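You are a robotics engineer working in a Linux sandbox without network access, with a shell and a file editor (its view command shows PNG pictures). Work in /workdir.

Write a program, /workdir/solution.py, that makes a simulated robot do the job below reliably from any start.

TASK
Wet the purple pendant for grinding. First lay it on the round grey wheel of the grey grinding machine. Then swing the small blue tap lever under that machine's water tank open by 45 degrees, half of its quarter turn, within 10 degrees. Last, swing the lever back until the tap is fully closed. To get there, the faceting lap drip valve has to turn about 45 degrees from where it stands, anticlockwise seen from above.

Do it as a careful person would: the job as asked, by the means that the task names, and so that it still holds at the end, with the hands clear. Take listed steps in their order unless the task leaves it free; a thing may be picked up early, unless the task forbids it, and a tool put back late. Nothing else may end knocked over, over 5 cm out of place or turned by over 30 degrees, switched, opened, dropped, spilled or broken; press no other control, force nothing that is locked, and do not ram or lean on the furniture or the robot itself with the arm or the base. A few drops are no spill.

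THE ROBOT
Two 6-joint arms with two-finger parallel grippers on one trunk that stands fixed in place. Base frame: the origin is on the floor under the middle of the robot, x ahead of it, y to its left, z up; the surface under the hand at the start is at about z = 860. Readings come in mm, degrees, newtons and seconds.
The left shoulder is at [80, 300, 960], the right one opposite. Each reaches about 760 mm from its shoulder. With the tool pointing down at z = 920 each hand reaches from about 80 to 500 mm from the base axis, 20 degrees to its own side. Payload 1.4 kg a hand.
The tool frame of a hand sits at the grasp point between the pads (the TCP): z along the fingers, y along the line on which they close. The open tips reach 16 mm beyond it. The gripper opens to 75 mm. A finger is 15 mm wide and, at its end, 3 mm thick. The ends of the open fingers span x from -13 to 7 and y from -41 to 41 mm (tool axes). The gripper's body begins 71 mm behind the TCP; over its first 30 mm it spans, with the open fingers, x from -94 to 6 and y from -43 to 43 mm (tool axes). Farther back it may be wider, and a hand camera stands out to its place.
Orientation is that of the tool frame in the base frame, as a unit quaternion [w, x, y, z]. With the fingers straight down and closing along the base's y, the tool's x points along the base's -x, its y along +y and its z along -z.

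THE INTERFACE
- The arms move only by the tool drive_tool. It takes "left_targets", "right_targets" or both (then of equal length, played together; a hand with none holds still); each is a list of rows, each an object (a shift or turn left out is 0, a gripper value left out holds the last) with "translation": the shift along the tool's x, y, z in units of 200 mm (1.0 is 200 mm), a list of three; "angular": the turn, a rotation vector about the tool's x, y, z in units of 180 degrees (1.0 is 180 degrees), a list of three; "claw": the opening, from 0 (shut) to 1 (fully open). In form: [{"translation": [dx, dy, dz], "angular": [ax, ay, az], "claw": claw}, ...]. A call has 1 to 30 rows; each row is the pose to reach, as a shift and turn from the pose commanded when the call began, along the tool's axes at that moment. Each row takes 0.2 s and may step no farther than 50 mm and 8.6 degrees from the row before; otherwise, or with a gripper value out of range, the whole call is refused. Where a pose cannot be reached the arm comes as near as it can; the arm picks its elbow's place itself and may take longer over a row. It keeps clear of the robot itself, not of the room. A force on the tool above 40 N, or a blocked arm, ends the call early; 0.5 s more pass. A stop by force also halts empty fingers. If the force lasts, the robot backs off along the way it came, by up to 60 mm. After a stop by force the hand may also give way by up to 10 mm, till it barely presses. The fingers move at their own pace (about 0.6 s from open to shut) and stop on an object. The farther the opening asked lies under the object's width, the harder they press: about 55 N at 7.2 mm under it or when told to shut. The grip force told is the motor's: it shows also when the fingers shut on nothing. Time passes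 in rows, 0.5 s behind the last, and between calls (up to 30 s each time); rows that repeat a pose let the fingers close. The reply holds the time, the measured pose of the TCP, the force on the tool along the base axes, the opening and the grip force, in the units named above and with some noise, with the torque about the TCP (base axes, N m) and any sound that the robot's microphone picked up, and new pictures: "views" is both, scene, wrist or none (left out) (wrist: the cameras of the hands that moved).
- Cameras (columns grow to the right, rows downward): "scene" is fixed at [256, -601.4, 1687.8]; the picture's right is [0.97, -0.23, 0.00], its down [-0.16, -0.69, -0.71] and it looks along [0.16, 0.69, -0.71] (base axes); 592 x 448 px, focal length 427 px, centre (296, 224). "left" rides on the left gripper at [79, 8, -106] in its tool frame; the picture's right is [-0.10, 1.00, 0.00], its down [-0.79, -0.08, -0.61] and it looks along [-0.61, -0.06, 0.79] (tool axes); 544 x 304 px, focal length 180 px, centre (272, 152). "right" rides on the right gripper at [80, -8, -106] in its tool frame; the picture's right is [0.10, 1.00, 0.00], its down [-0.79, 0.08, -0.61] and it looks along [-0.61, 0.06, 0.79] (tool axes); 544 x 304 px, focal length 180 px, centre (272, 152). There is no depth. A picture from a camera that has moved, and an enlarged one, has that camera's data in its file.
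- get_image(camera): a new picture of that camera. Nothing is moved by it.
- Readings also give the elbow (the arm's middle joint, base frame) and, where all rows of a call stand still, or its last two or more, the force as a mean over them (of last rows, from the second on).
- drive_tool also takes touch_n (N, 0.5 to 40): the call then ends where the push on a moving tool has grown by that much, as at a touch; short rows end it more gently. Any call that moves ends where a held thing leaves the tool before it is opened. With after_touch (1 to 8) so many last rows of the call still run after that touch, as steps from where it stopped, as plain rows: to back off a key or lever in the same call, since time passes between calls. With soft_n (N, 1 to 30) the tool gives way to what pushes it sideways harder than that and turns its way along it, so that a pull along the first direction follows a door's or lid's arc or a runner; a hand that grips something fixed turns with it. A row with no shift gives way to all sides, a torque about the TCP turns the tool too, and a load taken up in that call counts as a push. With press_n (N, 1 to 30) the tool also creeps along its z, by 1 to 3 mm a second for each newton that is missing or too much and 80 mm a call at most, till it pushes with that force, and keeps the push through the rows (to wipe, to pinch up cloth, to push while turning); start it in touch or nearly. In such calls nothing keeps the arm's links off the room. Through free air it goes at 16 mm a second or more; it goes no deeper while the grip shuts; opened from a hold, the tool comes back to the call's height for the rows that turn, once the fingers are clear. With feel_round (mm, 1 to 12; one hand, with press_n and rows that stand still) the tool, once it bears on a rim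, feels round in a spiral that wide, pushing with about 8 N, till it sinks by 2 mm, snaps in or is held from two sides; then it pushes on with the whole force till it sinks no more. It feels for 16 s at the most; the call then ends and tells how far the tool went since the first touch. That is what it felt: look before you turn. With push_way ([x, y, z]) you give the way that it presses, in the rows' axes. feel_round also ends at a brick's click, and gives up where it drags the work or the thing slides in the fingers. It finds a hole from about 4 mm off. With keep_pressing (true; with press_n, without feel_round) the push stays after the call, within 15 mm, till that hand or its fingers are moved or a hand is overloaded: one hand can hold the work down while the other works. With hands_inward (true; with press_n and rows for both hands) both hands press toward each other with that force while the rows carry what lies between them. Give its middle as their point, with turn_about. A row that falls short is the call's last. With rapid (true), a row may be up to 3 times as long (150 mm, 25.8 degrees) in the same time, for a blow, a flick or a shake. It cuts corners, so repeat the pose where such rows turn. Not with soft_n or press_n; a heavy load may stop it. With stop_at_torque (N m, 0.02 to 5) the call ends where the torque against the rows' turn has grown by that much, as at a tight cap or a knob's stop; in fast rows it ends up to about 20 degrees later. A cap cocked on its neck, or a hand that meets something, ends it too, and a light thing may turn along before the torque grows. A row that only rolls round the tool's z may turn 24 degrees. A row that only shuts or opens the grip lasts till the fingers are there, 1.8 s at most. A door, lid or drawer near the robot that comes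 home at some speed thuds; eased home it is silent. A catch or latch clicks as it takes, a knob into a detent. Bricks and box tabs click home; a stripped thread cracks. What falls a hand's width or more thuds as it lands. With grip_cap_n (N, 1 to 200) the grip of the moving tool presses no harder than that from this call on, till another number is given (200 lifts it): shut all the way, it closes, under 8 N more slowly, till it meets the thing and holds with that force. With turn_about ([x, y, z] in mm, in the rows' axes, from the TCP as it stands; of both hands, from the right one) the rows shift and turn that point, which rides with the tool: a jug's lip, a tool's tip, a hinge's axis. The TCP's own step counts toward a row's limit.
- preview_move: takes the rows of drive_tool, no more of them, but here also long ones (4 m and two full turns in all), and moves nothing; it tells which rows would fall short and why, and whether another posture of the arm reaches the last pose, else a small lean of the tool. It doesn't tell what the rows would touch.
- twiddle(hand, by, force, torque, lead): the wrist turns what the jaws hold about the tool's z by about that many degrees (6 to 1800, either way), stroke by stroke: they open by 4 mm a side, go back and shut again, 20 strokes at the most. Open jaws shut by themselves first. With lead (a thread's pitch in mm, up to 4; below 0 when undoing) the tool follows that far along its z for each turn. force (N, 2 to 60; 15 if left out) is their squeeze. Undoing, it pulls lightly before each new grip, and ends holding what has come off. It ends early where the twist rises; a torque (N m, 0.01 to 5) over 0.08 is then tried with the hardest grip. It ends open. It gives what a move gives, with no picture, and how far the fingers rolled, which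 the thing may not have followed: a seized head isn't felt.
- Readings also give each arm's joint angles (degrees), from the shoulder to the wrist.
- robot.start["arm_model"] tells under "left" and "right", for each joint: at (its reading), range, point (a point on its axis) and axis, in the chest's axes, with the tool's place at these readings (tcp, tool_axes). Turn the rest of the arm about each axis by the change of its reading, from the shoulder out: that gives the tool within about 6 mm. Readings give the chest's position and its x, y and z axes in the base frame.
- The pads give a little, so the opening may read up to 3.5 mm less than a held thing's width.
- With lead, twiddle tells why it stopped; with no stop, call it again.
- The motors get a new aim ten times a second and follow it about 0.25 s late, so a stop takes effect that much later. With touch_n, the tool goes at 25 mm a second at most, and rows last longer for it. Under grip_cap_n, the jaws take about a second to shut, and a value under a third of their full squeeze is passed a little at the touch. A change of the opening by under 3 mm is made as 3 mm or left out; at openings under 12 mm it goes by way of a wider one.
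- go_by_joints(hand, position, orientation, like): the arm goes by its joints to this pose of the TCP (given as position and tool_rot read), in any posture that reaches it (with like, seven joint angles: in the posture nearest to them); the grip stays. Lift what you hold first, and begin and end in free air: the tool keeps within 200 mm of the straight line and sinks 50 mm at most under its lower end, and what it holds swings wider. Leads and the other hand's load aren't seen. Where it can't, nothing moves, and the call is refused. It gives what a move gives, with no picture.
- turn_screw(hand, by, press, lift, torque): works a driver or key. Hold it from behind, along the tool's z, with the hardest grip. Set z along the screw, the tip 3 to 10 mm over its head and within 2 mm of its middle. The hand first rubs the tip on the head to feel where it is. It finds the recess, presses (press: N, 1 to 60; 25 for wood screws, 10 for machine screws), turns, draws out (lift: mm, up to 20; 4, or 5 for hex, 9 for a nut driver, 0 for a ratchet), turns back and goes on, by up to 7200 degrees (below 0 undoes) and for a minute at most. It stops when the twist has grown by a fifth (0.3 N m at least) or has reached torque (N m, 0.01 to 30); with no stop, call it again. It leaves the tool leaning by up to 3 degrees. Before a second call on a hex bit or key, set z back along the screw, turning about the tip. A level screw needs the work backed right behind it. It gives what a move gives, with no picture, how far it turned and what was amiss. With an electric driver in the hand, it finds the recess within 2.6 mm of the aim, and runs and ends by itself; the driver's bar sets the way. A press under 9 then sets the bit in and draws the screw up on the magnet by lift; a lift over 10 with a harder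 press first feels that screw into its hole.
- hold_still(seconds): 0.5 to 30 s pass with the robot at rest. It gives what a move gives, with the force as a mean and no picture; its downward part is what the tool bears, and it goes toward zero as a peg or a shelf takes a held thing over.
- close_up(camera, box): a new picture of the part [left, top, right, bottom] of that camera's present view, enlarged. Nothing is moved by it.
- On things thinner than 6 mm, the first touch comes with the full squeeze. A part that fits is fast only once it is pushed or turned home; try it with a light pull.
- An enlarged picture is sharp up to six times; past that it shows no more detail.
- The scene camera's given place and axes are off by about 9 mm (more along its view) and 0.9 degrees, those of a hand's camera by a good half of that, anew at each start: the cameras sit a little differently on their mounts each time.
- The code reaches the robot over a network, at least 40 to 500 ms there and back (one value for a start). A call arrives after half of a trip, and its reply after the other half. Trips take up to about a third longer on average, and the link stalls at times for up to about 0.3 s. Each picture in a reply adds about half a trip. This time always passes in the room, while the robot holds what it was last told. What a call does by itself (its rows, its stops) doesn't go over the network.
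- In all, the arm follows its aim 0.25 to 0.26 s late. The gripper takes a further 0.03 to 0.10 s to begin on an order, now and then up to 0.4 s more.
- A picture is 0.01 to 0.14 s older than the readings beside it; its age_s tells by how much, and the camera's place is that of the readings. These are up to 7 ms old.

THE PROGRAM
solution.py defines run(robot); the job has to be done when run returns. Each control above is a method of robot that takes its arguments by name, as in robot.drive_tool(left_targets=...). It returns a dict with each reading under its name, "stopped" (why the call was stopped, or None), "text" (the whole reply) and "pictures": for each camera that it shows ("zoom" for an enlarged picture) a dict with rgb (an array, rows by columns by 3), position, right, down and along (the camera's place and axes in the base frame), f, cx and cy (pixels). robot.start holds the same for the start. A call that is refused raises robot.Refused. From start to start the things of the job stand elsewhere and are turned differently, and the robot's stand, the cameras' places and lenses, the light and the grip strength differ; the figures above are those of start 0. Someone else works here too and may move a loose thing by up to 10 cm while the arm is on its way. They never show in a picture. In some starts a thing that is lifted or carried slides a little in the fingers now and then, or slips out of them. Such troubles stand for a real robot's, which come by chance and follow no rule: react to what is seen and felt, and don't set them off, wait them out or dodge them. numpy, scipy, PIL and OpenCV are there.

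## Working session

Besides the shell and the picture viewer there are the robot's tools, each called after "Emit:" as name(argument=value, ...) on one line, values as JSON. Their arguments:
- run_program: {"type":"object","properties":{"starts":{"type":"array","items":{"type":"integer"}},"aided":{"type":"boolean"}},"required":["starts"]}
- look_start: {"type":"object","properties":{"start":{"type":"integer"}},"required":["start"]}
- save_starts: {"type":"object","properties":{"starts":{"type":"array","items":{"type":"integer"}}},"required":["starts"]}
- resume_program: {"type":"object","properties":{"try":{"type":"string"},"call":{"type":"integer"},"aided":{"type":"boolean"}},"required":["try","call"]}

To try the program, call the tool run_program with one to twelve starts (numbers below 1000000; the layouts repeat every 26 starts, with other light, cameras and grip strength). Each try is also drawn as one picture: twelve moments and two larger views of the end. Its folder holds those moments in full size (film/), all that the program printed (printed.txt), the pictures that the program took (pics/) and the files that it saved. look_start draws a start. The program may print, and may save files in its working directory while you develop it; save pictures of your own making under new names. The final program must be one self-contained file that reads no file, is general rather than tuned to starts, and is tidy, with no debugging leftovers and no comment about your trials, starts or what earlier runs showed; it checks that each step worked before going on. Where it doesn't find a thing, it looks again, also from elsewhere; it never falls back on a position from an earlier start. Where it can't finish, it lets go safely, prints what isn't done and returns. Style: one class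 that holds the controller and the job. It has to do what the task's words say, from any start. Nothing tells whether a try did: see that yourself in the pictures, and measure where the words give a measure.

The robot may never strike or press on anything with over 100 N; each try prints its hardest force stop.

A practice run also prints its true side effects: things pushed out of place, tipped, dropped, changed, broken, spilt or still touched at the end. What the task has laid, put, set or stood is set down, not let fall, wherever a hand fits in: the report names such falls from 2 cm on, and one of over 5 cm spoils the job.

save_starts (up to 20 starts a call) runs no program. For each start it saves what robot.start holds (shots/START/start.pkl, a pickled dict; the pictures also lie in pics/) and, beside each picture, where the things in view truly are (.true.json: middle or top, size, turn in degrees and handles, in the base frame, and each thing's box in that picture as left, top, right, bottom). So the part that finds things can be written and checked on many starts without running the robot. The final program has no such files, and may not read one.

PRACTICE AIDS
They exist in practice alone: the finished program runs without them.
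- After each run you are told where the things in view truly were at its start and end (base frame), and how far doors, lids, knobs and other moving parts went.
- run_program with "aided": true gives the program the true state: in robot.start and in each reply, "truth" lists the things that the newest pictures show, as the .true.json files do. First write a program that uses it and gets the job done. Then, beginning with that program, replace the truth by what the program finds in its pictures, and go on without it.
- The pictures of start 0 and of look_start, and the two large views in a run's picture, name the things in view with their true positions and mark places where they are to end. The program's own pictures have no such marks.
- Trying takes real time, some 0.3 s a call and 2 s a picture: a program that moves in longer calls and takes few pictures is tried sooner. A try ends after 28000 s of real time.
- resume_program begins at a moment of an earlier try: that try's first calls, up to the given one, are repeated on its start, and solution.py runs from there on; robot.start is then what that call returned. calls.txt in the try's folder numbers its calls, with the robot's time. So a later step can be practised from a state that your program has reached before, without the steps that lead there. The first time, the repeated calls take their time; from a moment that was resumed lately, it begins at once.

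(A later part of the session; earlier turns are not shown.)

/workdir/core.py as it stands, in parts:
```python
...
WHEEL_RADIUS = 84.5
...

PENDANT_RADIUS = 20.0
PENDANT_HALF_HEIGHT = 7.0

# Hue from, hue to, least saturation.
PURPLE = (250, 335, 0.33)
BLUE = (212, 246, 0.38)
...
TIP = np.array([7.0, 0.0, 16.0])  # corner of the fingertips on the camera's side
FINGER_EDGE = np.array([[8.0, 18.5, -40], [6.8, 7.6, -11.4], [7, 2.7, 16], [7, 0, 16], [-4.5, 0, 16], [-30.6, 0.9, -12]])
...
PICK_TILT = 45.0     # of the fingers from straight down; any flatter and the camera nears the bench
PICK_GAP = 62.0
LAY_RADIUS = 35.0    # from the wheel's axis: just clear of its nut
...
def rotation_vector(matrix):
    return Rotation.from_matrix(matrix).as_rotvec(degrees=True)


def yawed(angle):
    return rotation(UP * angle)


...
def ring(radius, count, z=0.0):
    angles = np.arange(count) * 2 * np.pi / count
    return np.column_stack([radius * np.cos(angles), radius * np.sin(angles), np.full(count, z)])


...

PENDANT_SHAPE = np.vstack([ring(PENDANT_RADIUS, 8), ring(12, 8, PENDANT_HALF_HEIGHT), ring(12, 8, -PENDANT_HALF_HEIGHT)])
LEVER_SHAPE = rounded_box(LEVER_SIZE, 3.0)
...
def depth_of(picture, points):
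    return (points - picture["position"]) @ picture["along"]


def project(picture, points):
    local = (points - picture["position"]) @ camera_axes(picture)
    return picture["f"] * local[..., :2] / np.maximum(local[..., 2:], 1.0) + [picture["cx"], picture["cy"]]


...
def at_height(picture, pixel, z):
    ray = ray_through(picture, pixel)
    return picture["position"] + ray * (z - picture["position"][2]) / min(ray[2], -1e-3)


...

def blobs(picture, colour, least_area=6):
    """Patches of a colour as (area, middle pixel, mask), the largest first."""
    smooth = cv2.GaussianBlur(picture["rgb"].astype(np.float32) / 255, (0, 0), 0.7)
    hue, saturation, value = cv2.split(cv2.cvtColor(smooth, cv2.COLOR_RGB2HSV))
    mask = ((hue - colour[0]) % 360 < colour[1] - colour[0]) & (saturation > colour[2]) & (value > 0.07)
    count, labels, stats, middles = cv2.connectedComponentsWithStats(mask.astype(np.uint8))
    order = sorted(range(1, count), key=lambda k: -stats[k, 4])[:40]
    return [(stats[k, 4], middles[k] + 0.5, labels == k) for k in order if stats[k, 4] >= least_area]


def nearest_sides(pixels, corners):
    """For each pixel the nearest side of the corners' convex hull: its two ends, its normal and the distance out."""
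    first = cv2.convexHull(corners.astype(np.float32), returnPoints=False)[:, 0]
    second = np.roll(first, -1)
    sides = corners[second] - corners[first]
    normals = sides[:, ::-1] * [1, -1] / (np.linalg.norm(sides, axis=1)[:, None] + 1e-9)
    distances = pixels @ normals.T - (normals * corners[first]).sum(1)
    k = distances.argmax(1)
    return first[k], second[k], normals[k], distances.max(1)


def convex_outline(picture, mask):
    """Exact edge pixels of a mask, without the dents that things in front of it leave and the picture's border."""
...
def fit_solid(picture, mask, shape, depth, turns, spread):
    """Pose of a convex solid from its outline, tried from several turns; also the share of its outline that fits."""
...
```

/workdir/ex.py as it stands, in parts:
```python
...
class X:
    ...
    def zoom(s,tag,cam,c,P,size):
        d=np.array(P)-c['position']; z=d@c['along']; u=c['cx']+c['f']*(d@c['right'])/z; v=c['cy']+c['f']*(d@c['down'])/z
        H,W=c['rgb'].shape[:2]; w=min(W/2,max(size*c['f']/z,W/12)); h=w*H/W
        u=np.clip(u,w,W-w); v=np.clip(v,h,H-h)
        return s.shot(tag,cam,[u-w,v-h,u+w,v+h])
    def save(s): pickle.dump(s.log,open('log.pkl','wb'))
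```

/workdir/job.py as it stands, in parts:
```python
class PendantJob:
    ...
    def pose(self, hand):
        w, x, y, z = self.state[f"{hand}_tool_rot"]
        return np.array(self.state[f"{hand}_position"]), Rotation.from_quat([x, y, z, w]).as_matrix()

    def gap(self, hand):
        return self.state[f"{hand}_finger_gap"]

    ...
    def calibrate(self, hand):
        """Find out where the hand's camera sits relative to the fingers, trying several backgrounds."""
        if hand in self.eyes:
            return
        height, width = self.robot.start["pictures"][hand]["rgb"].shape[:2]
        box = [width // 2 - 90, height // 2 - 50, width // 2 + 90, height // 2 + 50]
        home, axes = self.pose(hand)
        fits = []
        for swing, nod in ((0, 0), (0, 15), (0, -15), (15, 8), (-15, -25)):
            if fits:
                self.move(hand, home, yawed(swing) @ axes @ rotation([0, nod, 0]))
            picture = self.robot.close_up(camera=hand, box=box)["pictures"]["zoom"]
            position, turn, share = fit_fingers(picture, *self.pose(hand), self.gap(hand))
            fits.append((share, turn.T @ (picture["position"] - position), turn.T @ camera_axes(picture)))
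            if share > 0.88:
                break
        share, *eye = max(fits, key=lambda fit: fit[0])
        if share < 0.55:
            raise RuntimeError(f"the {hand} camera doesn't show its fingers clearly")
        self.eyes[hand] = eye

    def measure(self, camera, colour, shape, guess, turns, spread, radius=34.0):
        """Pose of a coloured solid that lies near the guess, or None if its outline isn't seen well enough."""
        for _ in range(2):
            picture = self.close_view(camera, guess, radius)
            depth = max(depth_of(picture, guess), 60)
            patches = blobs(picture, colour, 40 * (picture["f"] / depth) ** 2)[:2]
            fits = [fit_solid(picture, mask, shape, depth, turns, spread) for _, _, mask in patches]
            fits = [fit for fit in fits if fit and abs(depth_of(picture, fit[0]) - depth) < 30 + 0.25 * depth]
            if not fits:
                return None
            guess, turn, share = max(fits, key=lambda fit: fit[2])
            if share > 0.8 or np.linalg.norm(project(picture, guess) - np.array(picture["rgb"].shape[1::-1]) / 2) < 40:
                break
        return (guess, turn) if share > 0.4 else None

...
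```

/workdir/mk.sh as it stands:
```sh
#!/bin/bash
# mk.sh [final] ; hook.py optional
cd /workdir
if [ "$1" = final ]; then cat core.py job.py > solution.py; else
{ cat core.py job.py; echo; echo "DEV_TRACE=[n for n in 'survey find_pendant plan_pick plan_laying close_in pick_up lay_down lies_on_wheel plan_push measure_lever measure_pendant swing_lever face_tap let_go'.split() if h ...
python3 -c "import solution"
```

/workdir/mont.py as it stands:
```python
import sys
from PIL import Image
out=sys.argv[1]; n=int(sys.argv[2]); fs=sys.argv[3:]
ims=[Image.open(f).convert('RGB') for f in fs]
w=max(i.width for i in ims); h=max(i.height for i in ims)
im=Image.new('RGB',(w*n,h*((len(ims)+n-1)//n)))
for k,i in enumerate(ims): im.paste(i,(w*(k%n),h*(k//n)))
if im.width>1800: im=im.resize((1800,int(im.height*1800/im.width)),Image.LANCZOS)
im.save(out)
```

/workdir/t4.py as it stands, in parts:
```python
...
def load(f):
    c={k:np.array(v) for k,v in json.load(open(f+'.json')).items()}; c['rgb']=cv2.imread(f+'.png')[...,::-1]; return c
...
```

```bash
cd /workdir && cut -c1-220 runs/006_start20/dev.txt | head -50; ls runs/006_start20/pics | head -50
```

```text
  c1 t1.6 l d [ 0.  -0.  84.3] at [301.9 300.3 972.1] F [-1.2, -0.3, -2.6] gap 75.1 el 102.3  
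  c2 t4.5 l d [ 1.4 -0.5 67.9] at [ 305.   299.4 1044.3] F [0.3, -0.1, 2.2] gap 75.1 el 123.6  
  c3 t6.2 r d [ 0.   0.  89.3] at [ 398.8 -303.7  970.7] F [2.6, 0.6, -1.5] gap 75.1 el 76.2  
  c4 t9.1 r d [ 1.   0.3 69.3] at [ 401.  -303.7 1042.7] F [3.1, 0.7, 3.5] gap 75.1 el 112.6  
  c5 t11.6 r d [-103.4 -162.4   -2.7] at [ 297.9 -467.7 1042.2] F [1.8, 0.2, 2.0] gap 75.1 el 119.9  
       spot_machine pic 0 ([668.8 149.6 957. ], 0.00)
       fit_wheel pic 1 ([664.8 154.4 951.2], R[0.4 0.6 0. ], 1.00)
       fit_solid pic 2 ([ 732.2  229.4 1041.5], R[-0.3  0.5 -1. ], 1.03)
# survey  [664.8 154.4 957. ] yaw -1.0 lift 5.8 sticks [array([412.7, -64.1, 968. ]), array([794.3, 316. , 968. ]), array([507.8, -65.3, 968. ])]
       fit_solid pic 4 ([388.2  59.7 893. ], R[ 6.2  0.7 14.6], 0.55)
# measure_pendant ([388.2  59.7 893. ], R[ 6.2  0.7 14.6]) 
# find_pendant ([388.2  59.7 893. ], 14.62) 
# plan_laying (-13.56, 45.00) 
# plan_laying  
# plan_pick (left, -52.88, 45.00) 
       fit_fingers pic 5 ([ 292.7  301.9 1046. ], R[179.8  45.7 179.6], 0.81)
  c12 t18.4 l d [0. 0. 0.] at [ 303.9  299.  1040.1] F [-2.3, -0.1, -5.5] gap 75.1 el 111.6  
       fit_fingers pic 6 ([ 293.1  301.3 1045.7], R[180.   30.7 179.6], 0.65)
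  c14 t21.4 l d [0.6 0.5 3.8] at [ 304.4  299.3 1047.8] F [0.0, -0.3, 1.2] gap 75.1 el 136.7  
       fit_fingers pic 7 ([ 292.3  301.6 1046.8], R[179.6  60.7 179.8], 0.78)
  c16 t24.3 l d [ 0.1  0.2 -3.9] at [ 303.7  299.  1040.6] F [-1.6, 1.0, -2.9] gap 75.1 el 116.9  
       fit_fingers pic 8 ([ 292.2  298.5 1044.5], R[ 179.8   37.7 -165.6], 0.72)
  c18 t28.0 l d [0.8 0.5 3.3] at [ 304.4  300.9 1047.2] F [1.8, -1.4, 2.4] gap 75.1 el 144.3  
       fit_fingers pic 9 ([ 293.3  305.8 1044.3], R[-179.2   70.2  166.4], 0.67)
  c20 t31.5 l d [  29.5 -169.4  -27.2] at [ 331.6  131.8 1018.7] F [-2.8, 0.0, -2.7] gap 62.1 el 119.0  
# close_in False 
# let_go  
# pick_up False 
# let_go  
       fit_solid pic 12 ([388.2  59.8 892.8], R[ 6.2  0.8 14.6], 0.55)
# measure_pendant ([388.2  59.8 892.8], R[ 6.2  0.8 14.6]) 
# find_pendant ([388.2  59.8 892.8], 14.63) 
# plan_laying (-13.56, 45.00) 
# plan_laying  
# plan_pick (left, -52.87, 45.00) 
  c24 t35.5 l d [0. 0. 0.] at [ 332.4  131.7 1018.8] F [-2.6, 1.3, -2.1] gap 75.1 el 118.8  
  c25 t36.8 l d [ 1.4 -0.1  1.2] at [ 333.   131.8 1019.2] F [-2.5, 0.4, -3.3] gap 62.1 el 118.5  
# close_in False 
# let_go  
# pick_up False 
# let_go  
       fit_solid pic 15 ([388.2  59.8 892.9], R[ 6.2  0.8 14.6], 0.55)
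# measure_pendant ([388.2  59.8 892.9], R[ 6.2  0.8 14.6]) 
# find_pendant ([388.2  59.8 892.9], 14.57) 
# plan_laying (-13.56, 45.00) 
# plan_laying  
# plan_pick (left, -52.93, 45.00) 
  c29 t41.3 l d [0. 0. 0.] at [ 332.9  131.  1019.9] F [-1.7, 0.3, -2.4] gap 75.1 el 118.4  
  c30 t42.6 l d [1.  0.6 0.1] at [ 333.9  131.6 1019.1] F [-2.1, 0.6, -1.2] gap 62.1 el 118.4  
# close_in False 
000_left.json
000_left.png
000_right.json
000_right.png
000_scene.json
000_scene.png
008_scene.json
008_scene.png
009_zoom.json
009_zoom.png
010_zoom.json
010_zoom.png
011_scene.json
011_scene.png
012_zoom.json
012_zoom.png
013_zoom.json
013_zoom.png
015_zoom.json
015_zoom.png
018_zoom.json
018_zoom.png
020_zoom.json
020_zoom.png
023_zoom.json
023_zoom.png
025_scene.json
025_scene.png
026_scene.json
026_scene.png
027_zoom.json
027_zoom.png
030_scene.json
030_scene.png
031_scene.json
031_scene.png
032_zoom.json
032_zoom.png
035_scene.json
035_scene.png
036_scene.json
036_scene.png
037_zoom.json
037_zoom.png
040_scene.json
040_scene.png
041_scene.json
041_scene.png
042_zoom.json
042_zoom.png
```

```bash
cd /workdir && python3 mont.py a.png 3 runs/006_start20/pics/{011_scene,012_zoom,013_zoom,015_zoom,018_zoom,023_zoom}.png
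```

```text
(no output)
```

View /workdir/a.png

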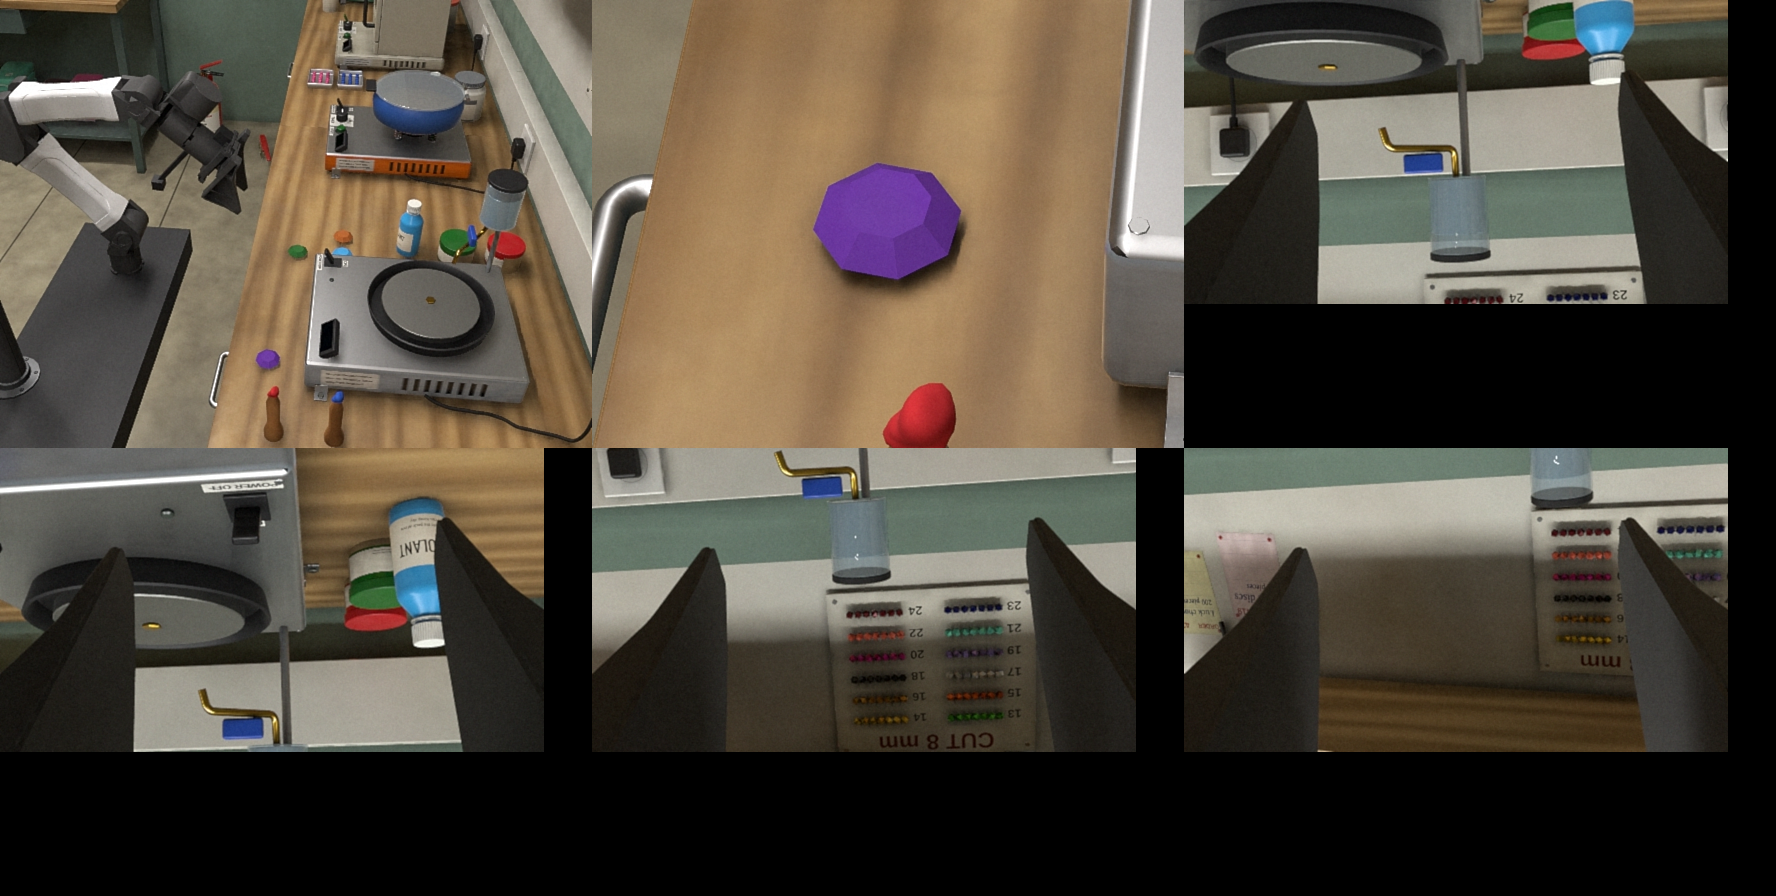

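```bash
cd /workdir && cat runs/006_start20/pics/012_zoom.json; echo; cat runs/006_start20/pics/011_scene.json; echo; python3 - <<'E'
import json,glob
for s in range(26):
    f=glob.glob(f'shots/{s}/pics/*scene.true.json')
    t=json.load(open(f[0]))
    t=t if isinstance(t,list) else t['things']
    print(s,[ (x['name'],x.get('size'),x.get('middle')) for x in t if 'pendant' in x['name']][:1])
E
```

```text
{"position": [486.7, -625.7, 1717.9], "right": [0.9973, 0.0731, 0.0], "down": [0.0449, -0.6125, -0.7892], "along": [-0.0577, 0.7871, -0.6142], "f": 3676.2, "cx": 463.3, "cy": -585.4, "age_s": 0.032}
{"position": [486.7, -625.7, 1717.9], "right": [0.9973, 0.0731, 0.0], "down": [0.0449, -0.6125, -0.7892], "along": [-0.0577, 0.7871, -0.6142], "f": 615.4, "cx": 296.0, "cy": 224.0, "age_s": 0.051}
0 [('dull pendant', [40.0, 40.0, 14.0], None)]
1 [('dull pendant', [40.0, 40.0, 14.0], None)]
2 [('dull pendant', [40.0, 40.0, 14.0], None)]
3 [('dull pendant', [40.0, 40.0, 14.0], None)]
4 [('dull pendant', [40.0, 40.0, 14.0], None)]
5 [('dull pendant', [40.0, 40.0, 14.0], None)]
6 [('dull pendant', [40.0, 40.0, 14.0], None)]
7 [('dull pendant', [40.0, 40.0, 14.0], None)]
8 [('dull pendant', [40.0, 40.0, 14.0], None)]
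9 [('dull pendant', [40.0, 40.0, 14.0], None)]
10 [('dull pendant', [40.0, 40.0, 14.0], None)]
11 [('dull pendant', [40.0, 40.0, 14.0], None)]
12 [('dull pendant', [40.0, 40.0, 14.0], None)]
13 [('dull pendant', [40.0, 40.0, 14.0], None)]
14 [('dull pendant', [40.0, 40.0, 14.0], None)]
15 [('dull pendant', [40.0, 40.0, 14.0], None)]
16 [('dull pendant', [40.0, 40.0, 14.0], None)]
17 [('dull pendant', [40.0, 40.0, 14.0], None)]
18 [('dull pendant', [40.0, 40.0, 14.0], None)]
19 [('dull pendant', [40.0, 40.0, 14.0], None)]
20 [('dull pendant', [40.0, 40.0, 14.0], None)]
21 [('dull pendant', [40.0, 40.0, 14.0], None)]
22 [('dull pendant', [40.0, 40.0, 14.0], None)]
23 [('dull pendant', [40.0, 40.0, 14.0], None)]
24 [('dull pendant', [40.0, 40.0, 14.0], None)]
25 [('dull pendant', [40.0, 40.0, 14.0], None)]
```

```bash
cd /workdir && cat > dbg.py <<'E'
import sys,pickle,glob,json
from PIL import Image
exec(open('/workdir/core.py').read())
np.set_printoptions(suppress=True, precision=1, linewidth=200)
def load(run):
    L=pickle.load(open(f'{run}/log.pkl','rb'))
    fs=[f for f in sorted(glob.glob(f'{run}/pics/*.png')) if not f.split('/')[-1].startswith('000')]
    assert len(fs)==len(L),(len(fs),len(L))
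    for f,l in zip(fs,L):
        l['pic']['rgb']=np.array(Image.open(f).convert('RGB')); l['file']=f
    return L
def draw(pic,pts,col=(255,255,0),im=None,hull=True,s=2):
    if im is None: im=cv2.resize(pic['rgb'],None,fx=s,fy=s,interpolation=cv2.INTER_CUBIC)
    px=project(pic,pts)*s
    if hull: cv2.polylines(im,[cv2.convexHull(px.astype(np.int32))],True,col,1)
    else:
        for p in px: cv2.circle(im,tuple(p.astype(int).tolist()),1,col,-1)
    return im
E
python3 - <<'E'
exec(open('dbg.py').read())
L=load('runs/006_start20')
p=L[4]['pic']
bl=blobs(p,PURPLE,40)
print([(b[0],b[1]) for b in bl])
m=bl[0][2]
seen=convex_outline(p,m); print(len(seen))
g=np.array([388,74,867.]); d=depth_of(p,g); print(d)
for sp in ((30,30,5,1,1,30),(30,30,0.5,1,1,30)):
  for y in (0,15,30):
    r=fit_solid(p,m,PENDANT_SHAPE,d,[yawed(y)],sp); print(r[0],rotation_vector(r[1]),r[2])
im=draw(p,r[0]+PENDANT_SHAPE@r[1].T)
for q in seen*2: cv2.circle(im,tuple(q.astype(int).tolist()),1,(0,255,0),-1)
Image.fromarray(im[250:650,350:850]).save('a.png')
E
```

```text
[(np.int32(12718), array([295.7, 222.2]))]
373
1082.5923401426958
[388.6  56.7 896.6] [ 5.7  1.5 14.4] 0.5586216029149342
[388.6  57.  896.3] [ 5.7  1.  14.5] 0.5465006330647887
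[388.7  57.4 895.8] [ 5.6  0.2 14.3] 0.5240336158042475
[385.7  77.3 871.6] [ 8.1  1.5 15.1] 0.47127221689512266
[387.4  77.3 871.5] [ 5.7 -1.3 12.9] 0.552342573380207
[387.5  77.1 871.5] [ 5.4 -2.7 12.9] 0.5483269957360958
```

View /workdir/a.png

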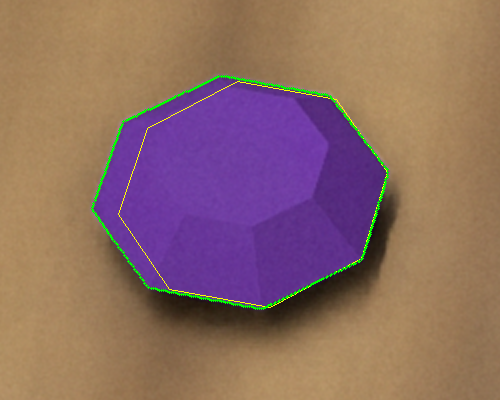

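```bash
cd /workdir && ls runs/004_start4/pics runs/005_start20/pics | tr '\n' ' '; python3 - <<'E'
exec(open('dbg.py').read())
from scipy.optimize import least_squares
L=load('runs/006_start20')
p=L[4]['pic']
m=blobs(p,PURPLE,40)[0][2]
seen=convex_outline(p,m)
def shape(R,r,h,rb): return np.vstack([ring(R,8,h),ring(r,8,7),ring(rb,8,-7)])
def res(x):
    pts=np.array([x[0],x[1],867.])+shape(x[3],12,0,x[4])@yawed(x[2]).T
    return nearest_sides(seen,project(p,pts))[3]
r=least_squares(res,[386,78,15,21,12]); print(r.x.round(2).tolist(),np.std(r.fun))
im=cv2.resize(p['rgb'],None,fx=4,fy=4,interpolation=cv2.INTER_CUBIC)
x=r.x
for rr,z,c in ((x[3],0,(255,255,0)),(x[3]*0.6,7,(0,255,0)),(12,-7,(255,0,0))):
    draw(p,np.array([x[0],x[1],867.])+ring(rr,8,z)@yawed(x[2]).T,c,im,s=4)
Image.fromarray(im[600:1200,800:1600]).save('a.png')
E
```

```text
runs/004_start4/pics: 000_left.json 000_left.png 000_right.json 000_right.png 000_scene.json 000_scene.png 001_zoom.json 001_zoom.png 002_zoom.json 002_zoom.png 003_zoom.json 003_zoom.png 004_zoom.json 004_zoom.png  runs/005_start20/pics: 000_left.json 000_left.png 000_right.json 000_right.png 000_scene.json 000_scene.png 003_zoom.json 003_zoom.png 004_left.json 004_left.png 006_zoom.json 006_zoom.png 008_left.json 008_left.png 009_zoom.json 009_zoom.png 010_zoom.json 010_zoom.png 013_zoom.json 013_zoom.png 016_left.json 016_left.png 017_zoom.json 017_zoom.png 020_left.json 020_left.png 021_zoom.json 021_zoom.png 022_zoom.json 022_zoom.png 028_left.json 028_left.png 029_zoom.json 029_zoom.png 031_left.json 031_left.png 032_zoom.json 032_zoom.png 033_zoom.json 033_zoom.png [385.04, 81.19, 13.79, 22.21, 12.0] 0.26279120837527997
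```

View /workdir/a.png

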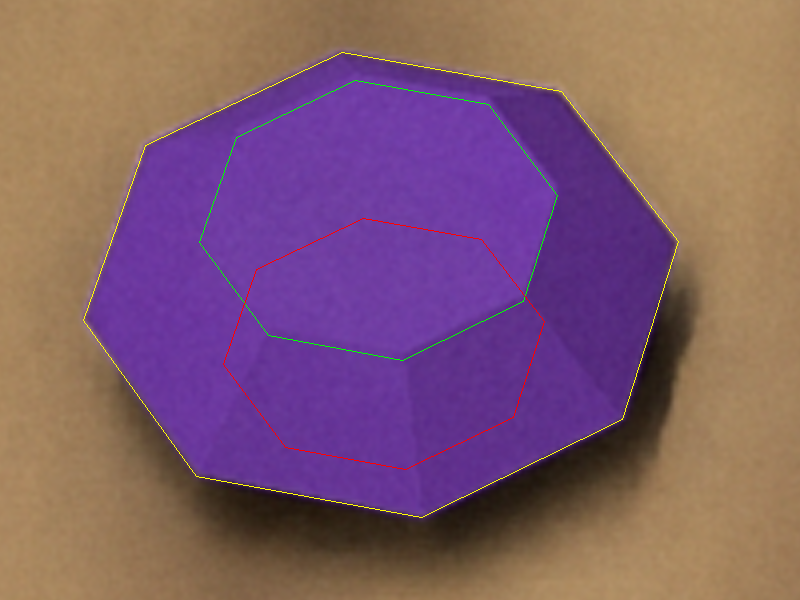

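```bash
cd /workdir && python3 - <<'E'
exec(open('dbg.py').read())
from scipy.optimize import least_squares
def shape(R,rb): return np.vstack([ring(R,8,0),ring(R*.6,8,7),ring(rb,8,-7)])
def fit(p,tag):
    b=blobs(p,PURPLE,30)
    if not b: print(tag,'none'); return
    m=b[0][2]
    seen=convex_outline(p,m)
    if len(seen)<20: print(tag,'few'); return
    g=at_height(p,b[0][1],867)
    def res(x):
        pts=np.array([x[0],x[1],867.])+shape(x[3],x[3]*.6)@yawed(x[2]).T
        return nearest_sides(seen,project(p,pts))[3]
    r=min((least_squares(res,[g[0],g[1],y,21],loss='soft_l1',f_scale=.5) for y in (0,15,30)),key=lambda r:r.cost); print(tag,r.x.round(2).tolist(),np.std(r.fun).round(2),int(p['f']))
def ld(f):
    j=json.load(open(f[:-3]+'json')); j={k:(np.array(v) if isinstance(v,list) else v) for k,v in j.items()}; j['rgb']=np.array(Image.open(f).convert('RGB')); return j
for r in glob.glob('runs/004*'):
    for f in sorted(glob.glob(r+'/pics/*zoom.png')):
        p=ld(f); b=blobs(p,PURPLE,2000)
        if b: fit(p,f)
for s in range(26):
    d=pickle.load(open(f'shots/{s}/start.pkl','rb')); fit(d['pictures']['scene'],s)
E
```

```text
runs/004_start18/pics/001_zoom.png [376.08, 172.59, 50.43, 22.37] 0.38 3676
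runs/004_start11/pics/001_zoom.png [343.77, 200.85, 48.16, 21.8] 0.62 3676
runs/004_start23/pics/001_zoom.png [379.84, -39.64, 44.78, 21.77] 0.17 3459
runs/004_start4/pics/001_zoom.png [404.13, 243.89, 28.38, 20.67] 9.36 3395
0 [363.31, 74.71, 29.44, 21.93] 0.43 426
1 [1531.47, 1595.85, 73.21, 228.73] 7.1 615
2 [357.3, -28.16, 7.52, 21.67] 0.28 504
3 [424.86, -16.95, -19.56, 22.61] 0.59 615
4 [403.0, 242.75, 25.42, 19.41] 1.28 562
5 [348.75, -161.89, 32.53, 22.13] 0.41 484
6 [394.88, 108.62, 25.01, 21.42] 0.42 517
7 [323.04, 142.24, 0.34, 13.37] 1.7 615
8 [404.48, -8.55, 29.32, 22.19] 0.51 615
9 [358.68, 105.43, 13.32, 22.42] 0.38 615
10 [338.09, -206.73, 49.27, 21.74] 0.31 524
11 [343.6, 201.07, 1.0, 21.81] 0.32 615
12 [463.52, 222.2, 24.72, 21.79] 0.33 615
13 [466.97, 281.35, 8.05, 22.22] 0.49 615
14 [418.91, 42.62, 28.96, 21.16] 0.34 413
15 [364.11, 280.22, 4.43, 22.82] 0.53 615
16 [344.96, 114.73, 4.7, 21.48] 0.25 435
17 [367.83, 140.97, 46.76, 22.05] 0.55 615
18 [375.9, 173.02, 10.05, 22.65] 0.5 615
19 [411.71, -155.21, 20.61, 21.62] 0.63 438
20 [386.36, 75.35, 13.85, 22.43] 0.52 615
21 [387.2, 153.23, 16.68, 21.84] 0.31 426
22 [420.14, -6.76, 5.89, 21.18] 0.62 468
23 [379.93, -39.11, 44.48, 21.5] 0.27 572
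24 [404.33, 92.24, 36.53, 21.96] 0.22 593
25 [489.92, 272.88, 17.75, 21.82] 0.34 615
```

```bash
cd /workdir && python3 - <<'E'
s=open('core.py').read()
s=s.replace("PENDANT_RADIUS = 20.0\n","PENDANT_RADIUS = 22.0\n")
s=s.replace("PENDANT_SHAPE = np.vstack([ring(PENDANT_RADIUS, 8), ring(12, 8, PENDANT_HALF_HEIGHT), ring(12, 8, -PENDANT_HALF_HEIGHT)])",
"PENDANT_SHAPE = np.vstack([ring(PENDANT_RADIUS * (1 - 0.4 * abs(k)), 8, PENDANT_HALF_HEIGHT * k) for k in (0, 1, -1)])")
s=s.replace("PICK_GAP = 62.0","PICK_GAP = 64.0")
open('core.py','w').write(s)
s=open('job.py').read()
s=s.replace("if share > 0.88:","if share > 0.8:")
open('job.py','w').write(s)
E
./mk.sh
```

```text
(no output)
```

Emit:
run_program(starts=[20], aided=true)

```text
start 20: the program ran to its end; ended at 201 s after 161 calls; force stops 0; side effects: none; picture: runs/007_start20/film.png
truly, at the start (base frame, mm): dull pendant middle [383.0, 77.0, 867.0], turned -120.0 degrees; faceting lap wheel middle [660.0, 160.0, 947.0], turned to 0.0 degrees (shut 0.0, open 360.0); faceting lap drip valve middle [725.0, 235.0, 1045.0], turned to 0.0 degrees (shut 0.0, open 90.0); dull pendant middle [410.0, 372.0, 867.0], turned 90.0 degrees; bead drill power switch middle [488.0, -420.0, 926.0], turned to -28.0 degrees (shut -28.0, open 28.0); faceting lap power switch middle [478.0, 270.0, 946.0], turned to -28.0 degrees (shut -28.0, open 28.0); dull pendant middle [505.0, 372.0, 867.0], turned 90.0 degrees; dop stick middle [410.0, -65.0, 918.0], turned 90.0 degrees; dull pendant middle [505.0, 432.0, 867.0], turned 90.0 degrees; dop stick middle [505.0, -65.0, 918.0], turned 90.0 degrees; machine bench second drawer middle [457.0, 100.0, 755.0], slid to 0.0 (shut 0.0, open 320.0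); drill bits tin middle [742.0, -305.0, 887.0], turned -78.0 degrees; coolant bottle middle [644.0, 405.0, 921.0], turned -90.0 degrees; coolant cap middle [644.0, 405.0, 978.0], turned -90.0 degrees; fine grit tin middle [742.0, 385.0, 887.0], turned -112.0 degrees
truly, at the end (base frame, mm): dull pendant middle [383.0, 77.0, 867.0], turned -120.0 degrees; faceting lap wheel middle [660.0, 160.0, 947.0], turned to 0.0 degrees (shut 0.0, open 360.0); faceting lap drip valve middle [725.0, 235.0, 1045.0], turned to 0.0 degrees (shut 0.0, open 90.0); dop stick middle [410.0, -65.0, 918.0], turned 90.0 degrees; bead drill power switch middle [488.0, -420.0, 926.0], turned to -28.0 degrees (shut -28.0, open 28.0); faceting lap power switch middle [478.0, 270.0, 946.0], turned to -28.0 degrees (shut -28.0, open 28.0); dop stick middle [505.0, -65.0, 918.0], turned 90.0 degrees; machine bench second drawer middle [457.0, 100.0, 755.0], slid to 0.0 (shut 0.0, open 320.0); shell disc middle [410.0, -695.0, 863.0], turned 90.0 degrees; bead drill ram middle [620.0, -500.0, 1055.0], slid to -0.0 (shut 0.0, open 35.0); dull pendant middle [410.0, 372.0, 867.0], turned 90.0 degrees; bead drill lever middle [584.0, -573.0, 1193.0], turned to -0.0 degrees (shut 0.0, open 60.0); dull pendant middle [505.0, 372.0, 867.0], turned 90.0 degrees; shell disc middle [505.0, -695.0, 863.0], turned 90.0 degrees; shell disc middle [410.0, -755.0, 863.0], turned 90.0 degrees; dull pendant middle [505.0, 432.0, 867.0], turned 90.0 degrees
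truly, parts that move: faceting lap wheel turns from 0 (shut) to 360 (open) degrees: 0 at the start, 0 to 0 on the way, 0 at the end; faceting lap drip valve turns from 0 (shut) to 90 (open) degrees: 0 at the start, 0 to 0 on the way, 0 at the end; bead drill power switch turns from -28 (shut) to 28 (open) degrees: -28 at the start, -28 to -28 on the way, -28 at the end; faceting lap power switch turns from -28 (shut) to 28 (open) degrees: -28 at the start, -28 to -28 on the way, -28 at the end; machine bench second drawer slides from 0 (shut) to 320 (open) mm: 0 at the start, 0 to 0 on the way, 0 at the end; bead drill ram slides from 0 (shut) to 35 (open) mm: -0 at the start, -0 to -0 on the way, -0 at the end; bead drill lever turns from 0 (shut) to 60 (open) degrees: -0 at the start, -0 to -0 on the way, -0 at the end
Stopped: the pendant didn't get onto the wheel. Not done: lay the pendant on the wheel; open the tap by 45 degrees; close the tap.
```

```bash
cd /workdir && cut -c1-200 runs/007_start20/dev.txt | sed -n 9,52p
```

```text
# survey  [664.8 154.4 957. ] yaw -1.0 lift 5.8 sticks [array([412.6, -64.1, 968. ]), array([794.3, 316. , 968. ]), array([507.8, -65.3, 968. ])]
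       fit_solid pic 4 ([385.7  76.4 872.9], R[ 0.4  0.6 14. ], 0.99)
# measure_pendant ([385.7  76.4 872.9], R[ 0.4  0.6 14. ]) 
# find_pendant ([385.7  76.4 872.9], 14.05) 
# plan_laying (-13.55, 45.00) 
# plan_laying  
# plan_pick (left, -53.45, 45.00) 
       fit_fingers pic 5 ([ 293.3  301.6 1046.6], R[179.8  45.5 179.6], 0.80)
  c12 t18.3 l d [0. 0. 0.] at [ 303.9  298.3 1041.5] F [-2.4, 0.9, -3.6] gap 75.1 el 111.3  
       fit_fingers pic 6 ([ 293.   300.8 1046.4], R[-180.    30.8  179.6], 0.64)
  c14 t21.3 l d [1.4 0.8 2.9] at [ 304.9  299.7 1047.4] F [1.2, -2.2, 1.8] gap 75.1 el 136.6  
       fit_fingers pic 7 ([ 292.8  301.8 1046.8], R[179.6  60.5 179.6], 0.76)
  c16 t24.4 l d [ 0.4 -0.6 -3. ] at [ 305.1  298.5 1041.7] F [-1.2, 0.3, -1.8] gap 75.1 el 116.1  
       fit_fingers pic 8 ([ 293.4  297.9 1045.4], R[-179.9   37.2 -165.4], 0.73)
  c18 t28.0 l d [0.2 0.6 2.7] at [ 305.2  299.5 1047.6] F [-0.7, -1.1, 1.4] gap 75.1 el 144.6  
       fit_fingers pic 9 ([ 294.2  305.  1044. ], R[-179.6   70.5  165.6], 0.63)
  c20 t31.7 l d [  26.9 -150.8  -27.6] at [ 331.1  149.2 1019.3] F [-2.1, 1.0, -2.5] gap 64.1 el 119.3  
       fit_solid pic 12 ([380.4  87.4 851.4], R[ 3.2  2.  14.5], 0.89)
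# measure_pendant  centre-tip [  82.3    4.5 -146.6]
  c24 t36.1 l d [  33.6  -39.7 -101.7] at [368.9 110.3 921.6] F [-0.1, 1.8, 1.4] gap 64.1 el 127.4  
       fit_solid pic 13 ([385.9  82.7 854.3], R[ 1.4  0.9 14.7], 0.78)
# measure_pendant  centre-tip [ 28.2  -2.6 -50. ]
  c26 t38.5 l d [ 11.3 -20.  -35.7] at [380.   88.6 883.3] F [0.2, 1.5, 2.1] gap 64.1 el 129.7  
       fit_solid pic 14 ([394.4  72.7 853.7], R[ 7.7  4.4 14.2], 0.61)
# measure_pendant  centre-tip [ 17.4   2.  -10.6]
  c28 t40.6 l d [ 10.7 -11.  -15.1] at [385.7  81.1 866.9] F [-3.9, 2.8, 1.7] gap 64.1 el 129.1  
  c29 t41.9 l d [ 5.  -3.5  1.3] at [391.2  77.7 867.2] F [-3.7, 3.6, 0.6] gap 64.1 el 127.6  
       fit_solid pic 15 ([385.6  81.4 857.6], R[18.5 -1.2 33.8], 0.38)
# measure_pendant  
# close_in False 
# let_go  
  c31 t44.7 l d [  0.   -0.  152.8] at [ 392.9   75.7 1011.4] F [-0.3, 0.6, -2.0] gap 64.1 el 102.1  
# pick_up False 
# let_go  
       fit_solid pic 17 ([385.7  76.7 872.5], R[ 0.4  0.6 14. ], 1.00)
# measure_pendant ([385.7  76.7 872.5], R[ 0.4  0.6 14. ]) 
# find_pendant ([385.7  76.7 872.5], 14.01) 
# plan_laying (-13.55, 45.00) 
# plan_laying  
# plan_pick (left, -53.49, 45.00) 
  c34 t48.1 l d [0. 0. 0.] at [ 393.2   76.  1012.5] F [-0.4, -0.5, -3.0] gap 75.1 el 102.0  
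  c35 t50.0 l d [-61.   73.    7.5] at [ 335.9  147.6 1030. ] F [1.5, -1.6, 2.4] gap 64.1 el 117.1  
       fit_solid pic 20 ([381.7  89.6 851.4], R[ 3.4  1.9 14.8], 0.56)
       fit_solid pic 21 ([381.7  89.7 851.5], R[ 3.3  1.9 14.8], 0.56)
```

```bash
cd /workdir && cat > showfit.py <<'E'
# showfit.py run pic pic ...  : overlay the fits recorded in dev.txt
exec(open('/workdir/dbg.py').read())
import re
run=sys.argv[1]; L=load(run); txt=open(run+'/dev.txt').read()
ims=[]
for k in map(int,sys.argv[2:]):
    p=L[k]['pic']; im=p['rgb'].copy()
    for m in re.finditer(r'(fit_\w+) pic %d \(\[(.*?)\], R\[(.*?)\], ([\d.]+)'%k,txt):
        c=np.array(m[2].split(),float); R=Rotation.from_euler('xyz',np.array(m[3].split(),float),degrees=True).as_matrix()
        if m[1]=='fit_solid':
            blue=sum(b[0] for b in blobs(p,BLUE)[:1])>sum(b[0] for b in blobs(p,PURPLE)[:1]) and c[2]>1000
            draw(p,c+(LEVER_SHAPE if blue else PENDANT_SHAPE)@R.T,im=im,s=1)
            b=blobs(p,BLUE if blue else PURPLE,40)
            if b:
                for q in convex_outline(p,b[0][2])[::3]: cv2.circle(im,tuple(q.astype(int).tolist()),0,(0,255,0),-1)
        elif m[1]=='fit_wheel': draw(p,c+ring(WHEEL_RADIUS,100)@R.T,im=im,s=1,hull=False)
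    if L[k]['cam']!='scene' and L[k]['state']:
        h=L[k]['cam']; st=L[k]['state']; w,x,y,z=st[h+'_tool_rot']; R=Rotation.from_quat([x,y,z,w]).as_matrix()
        for sd in (1,-1):
            e=(FINGER_EDGE+[0,st[h+'_finger_gap']/2,0])*[1,sd,1]
            cv2.polylines(im,[project(p,st[h+'_position']+e@R.T).astype(np.int32)],False,(255,0,0),1)
    cv2.putText(im,str(k),(5,20),0,0.7,(255,255,255),2)
    ims.append(np.pad(im,((0,448-im.shape[0]),(0,592-im.shape[1]),(0,0)))[:(448 if any(L[int(a)]['cam']=='scene' for a in sys.argv[2:]) else 304)])
n=min(3,len(ims)) if len(ims)!=4 else 2
while len(ims)%n: ims.append(ims[0]*0)
Image.fromarray(np.vstack([np.hstack(ims[i:i+n]) for i in range(0,len(ims),n)])).save('a.png')
E
python3 showfit.py runs/007_start20 11 12 13 14 15 20
```

```text
(no output)
```

View /workdir/a.png

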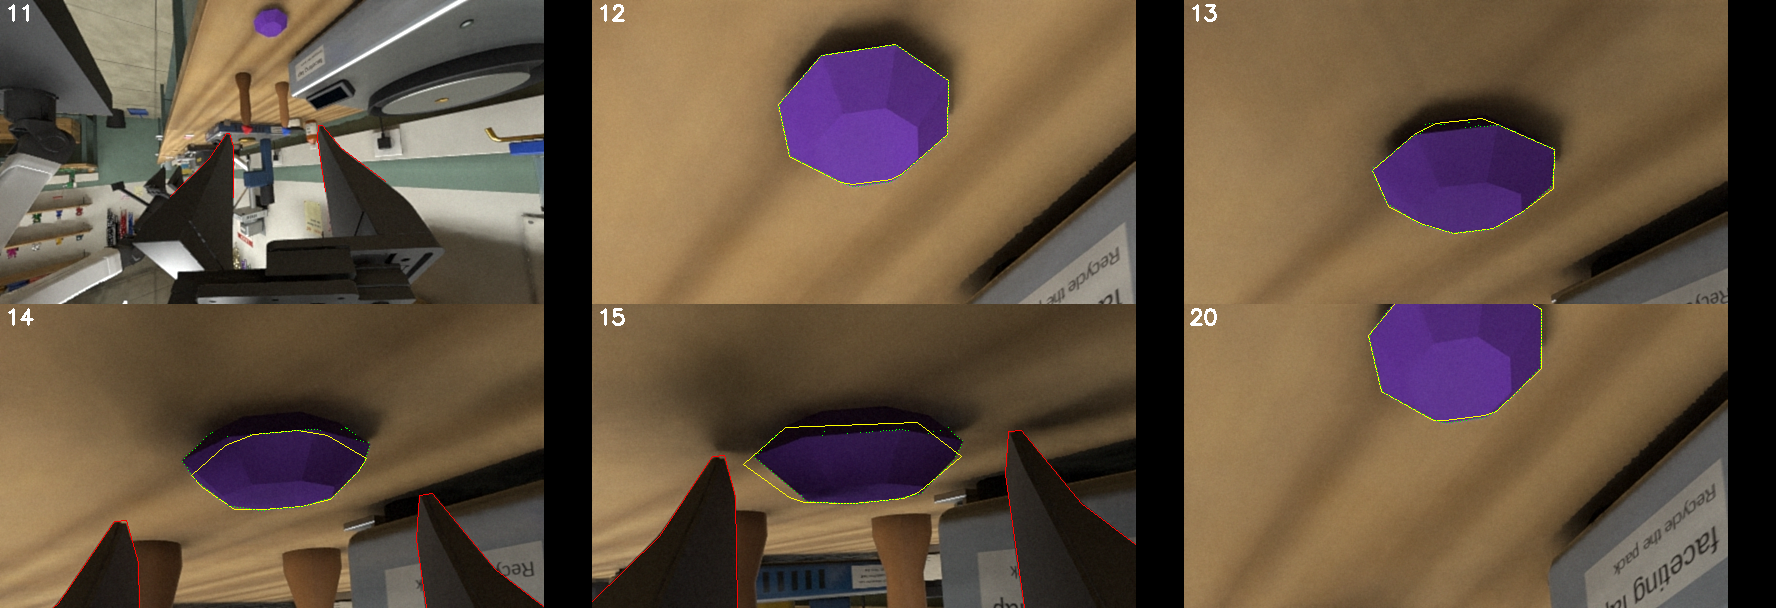

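```bash
cd /workdir && python3 - <<'E'
exec(open('dbg.py').read())
L=load('runs/007_start20')
p=L[15]['pic']
sm=cv2.GaussianBlur(p['rgb'].astype(np.float32),(0,0),1.0)
for x in (200,270):
  print([(y,sm[y,x].round().astype(int).tolist()) for y in range(88,145,4)])
ims=[]
for k in (13,14,15):
    p=L[k]['pic']
    sm=cv2.GaussianBlur(p['rgb'].astype(np.float32),(0,0),1.0)
    r,g,b=cv2.split(sm)
    q=np.log((b+3)/(g+3)); q2=np.log((r+3)/(g+3))
    ims.append(np.vstack([np.clip(p['rgb'].astype(float)**0.6*9,0,255)[60:260,120:440],np.dstack([np.clip(128+q*160,0,255)]*3)[60:260,120:440],np.dstack([np.clip(128+(q+q2)*100,0,255)]*3)[60:260,120:440]]))
Image.fromarray(np.hstack(ims).astype(np.uint8)).resize((1440,900)).save('a.png')
E
```

```text
[(88, [72, 57, 38]), (92, [70, 56, 39]), (96, [60, 48, 32]), (100, [55, 43, 30]), (104, [48, 38, 26]), (108, [34, 26, 18]), (112, [34, 26, 20]), (116, [30, 22, 18]), (120, [14, 6, 11]), (124, [15, 6, 15]), (128, [18, 7, 16]), (132, [17, 5, 15]), (136, [24, 9, 29]), (140, [44, 22, 66]), (144, [43, 21, 64])]
[(88, [60, 48, 31]), (92, [49, 38, 26]), (96, [39, 29, 20]), (100, [36, 27, 21]), (104, [19, 10, 13]), (108, [14, 5, 14]), (112, [16, 6, 15]), (116, [16, 7, 16]), (120, [16, 5, 15]), (124, [15, 6, 14]), (128, [28, 13, 41]), (132, [47, 24, 70]), (136, [48, 25, 71]), (140, [47, 24, 70]), (144, [44, 22, 68])]
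```

View /workdir/a.png

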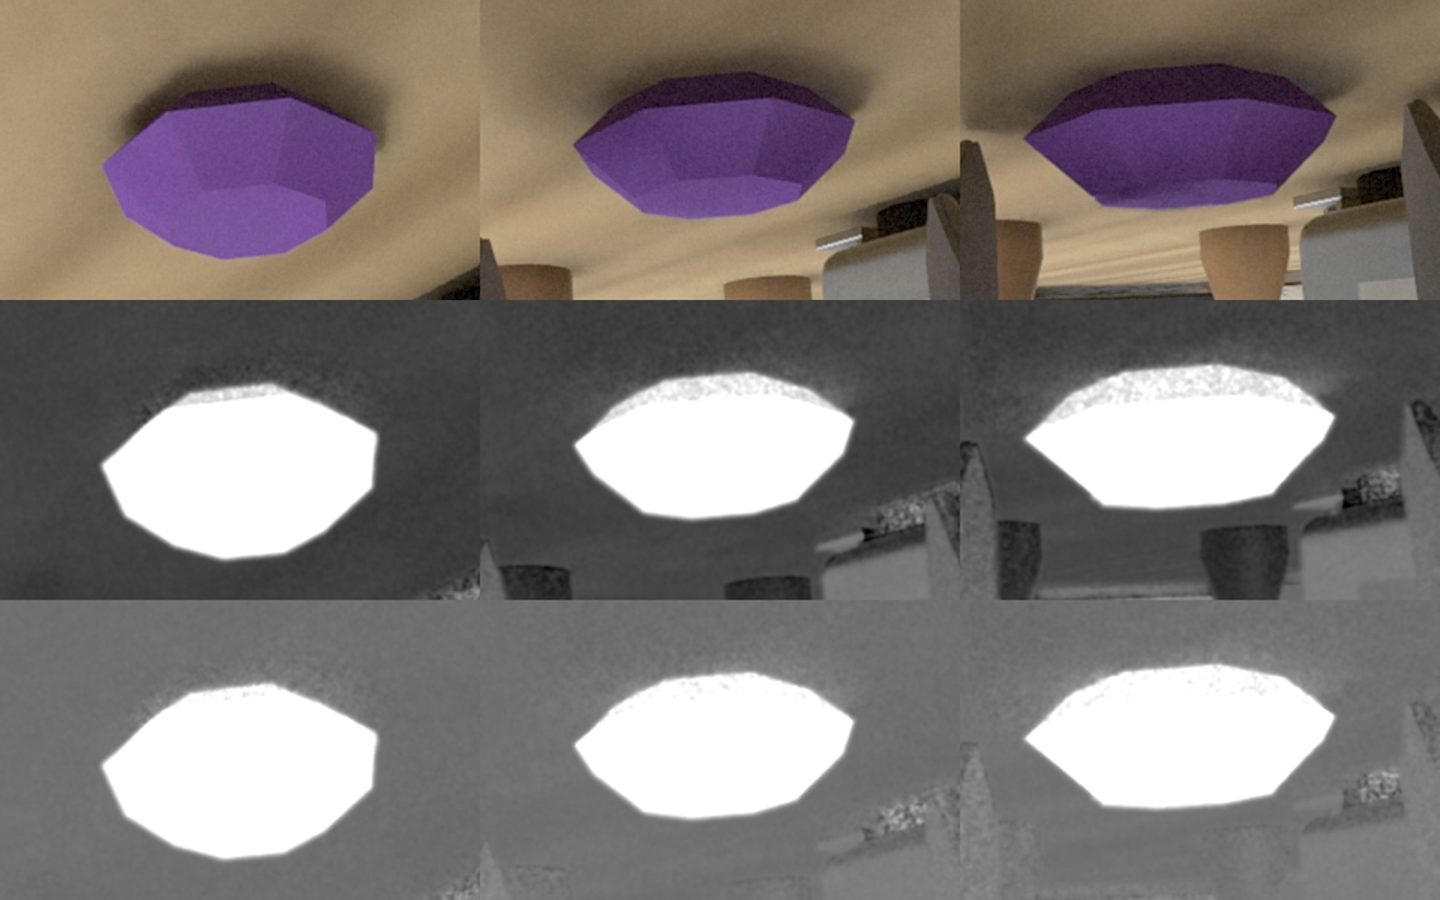

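```bash
cd /workdir && python3 - <<'E'
s=open('core.py').read()
old=s[s.index("def blobs("):s.index("def nearest_sides")]
new='''def blobs(picture, colour, least_area=6, blur=0.7):
    """Patches of a colour as (area, middle pixel, mask), the largest first."""
    smooth = cv2.GaussianBlur(picture["rgb"].astype(np.float32), (0, 0), blur)
    hue, saturation, _ = cv2.split(cv2.cvtColor((smooth + 4 / blur) / 255, cv2.COLOR_RGB2HSV))
    mask = ((hue - colour[0]) % 360 < colour[1] - colour[0]) & (saturation > colour[2])
    count, labels, stats, middles = cv2.connectedComponentsWithStats(mask.astype(np.uint8))
    order = sorted(range(1, count), key=lambda k: -stats[k, 4])[:40]
    return [(stats[k, 4], middles[k] + 0.5, labels == k) for k in order if stats[k, 4] >= least_area]


'''
s=s.replace(old,new).replace("PURPLE = (250, 335, 0.33)","PURPLE = (250, 335, 0.3)")
open('core.py','w').write(s)
s=open('job.py').read()
s=s.replace('blobs(picture, colour, 40 * (picture["f"] / depth) ** 2)[:2]','blobs(picture, colour, 40 * (picture["f"] / depth) ** 2, 1.3)[:2]')
open('job.py','w').write(s)
s=open('showfit.py').read()
s=s.replace("PURPLE,40)","PURPLE,40,1.3)")
open('showfit.py','w').write(s)
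E
python3 - <<'E'
exec(open('dbg.py').read())
L=load('runs/007_start20')
ims=[]
for k in (12,13,14,15):
    p=L[k]['pic']; m=blobs(p,PURPLE,40,1.3)[0][2]
    d=depth_of(p,np.array([386,82,854.]))
    for shape in (PENDANT_SHAPE,PENDANT_SHAPE[:16]):
        r=fit_solid(p,m,shape,d,[yawed(14)],(40,40,40,6,6,30))
        st=L[k]['state']; w,x,y,z=st['left_tool_rot']; R=Rotation.from_quat([x,y,z,w]).as_matrix()
        print(k,r[0],rotation_vector(r[1]),round(r[2],2),(r[0]-st['left_position']-R@TIP)@yawed(-53.5))
        if len(shape)>16:
            im=draw(p,r[0]+shape@r[1].T)
            for q in convex_outline(p,m)[::2]*2: cv2.circle(im,tuple(q.astype(int).tolist()),1,(0,255,0),-1)
            ims.append(im[60:500,260:860])
Image.fromarray(np.vstack([np.hstack(ims[:2]),np.hstack(ims[2:])])).save('a.png')
E
```

```text
12 [380.4  87.4 851.4] [ 2.9  2.3 14.4] 0.89 [  72.7    2.9 -151.6]
12 [380.4  87.4 851.4] [ 2.9  2.3 14.4] 0.89 [  72.7    2.9 -151.6]
13 [385.7  82.8 854.4] [ 1.3  1.  14.5] 0.78 [ 26.6  -2.8 -50.6]
13 [384.2  83.2 854.5] [ 0.  -4.9 22.2] 0.65 [ 25.4  -3.8 -50.6]
14 [387.8  81.1 855.4] [ 0.6  0.5 14.5] 0.7 [  4.8   1.9 -11.5]
14 [388.6  80.3 854.3] [-5.1 -1.  22.3] 0.61 [  6.    2.  -12.5]
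15 [388.5  79.9 856.6] [ 1.   0.5 15.9] 0.67 [-9.1 -0.8  5.9]
15 [388.8  79.9 855.6] [-6.2 -0.7 23.6] 0.61 [-8.9 -0.5  4.9]
```

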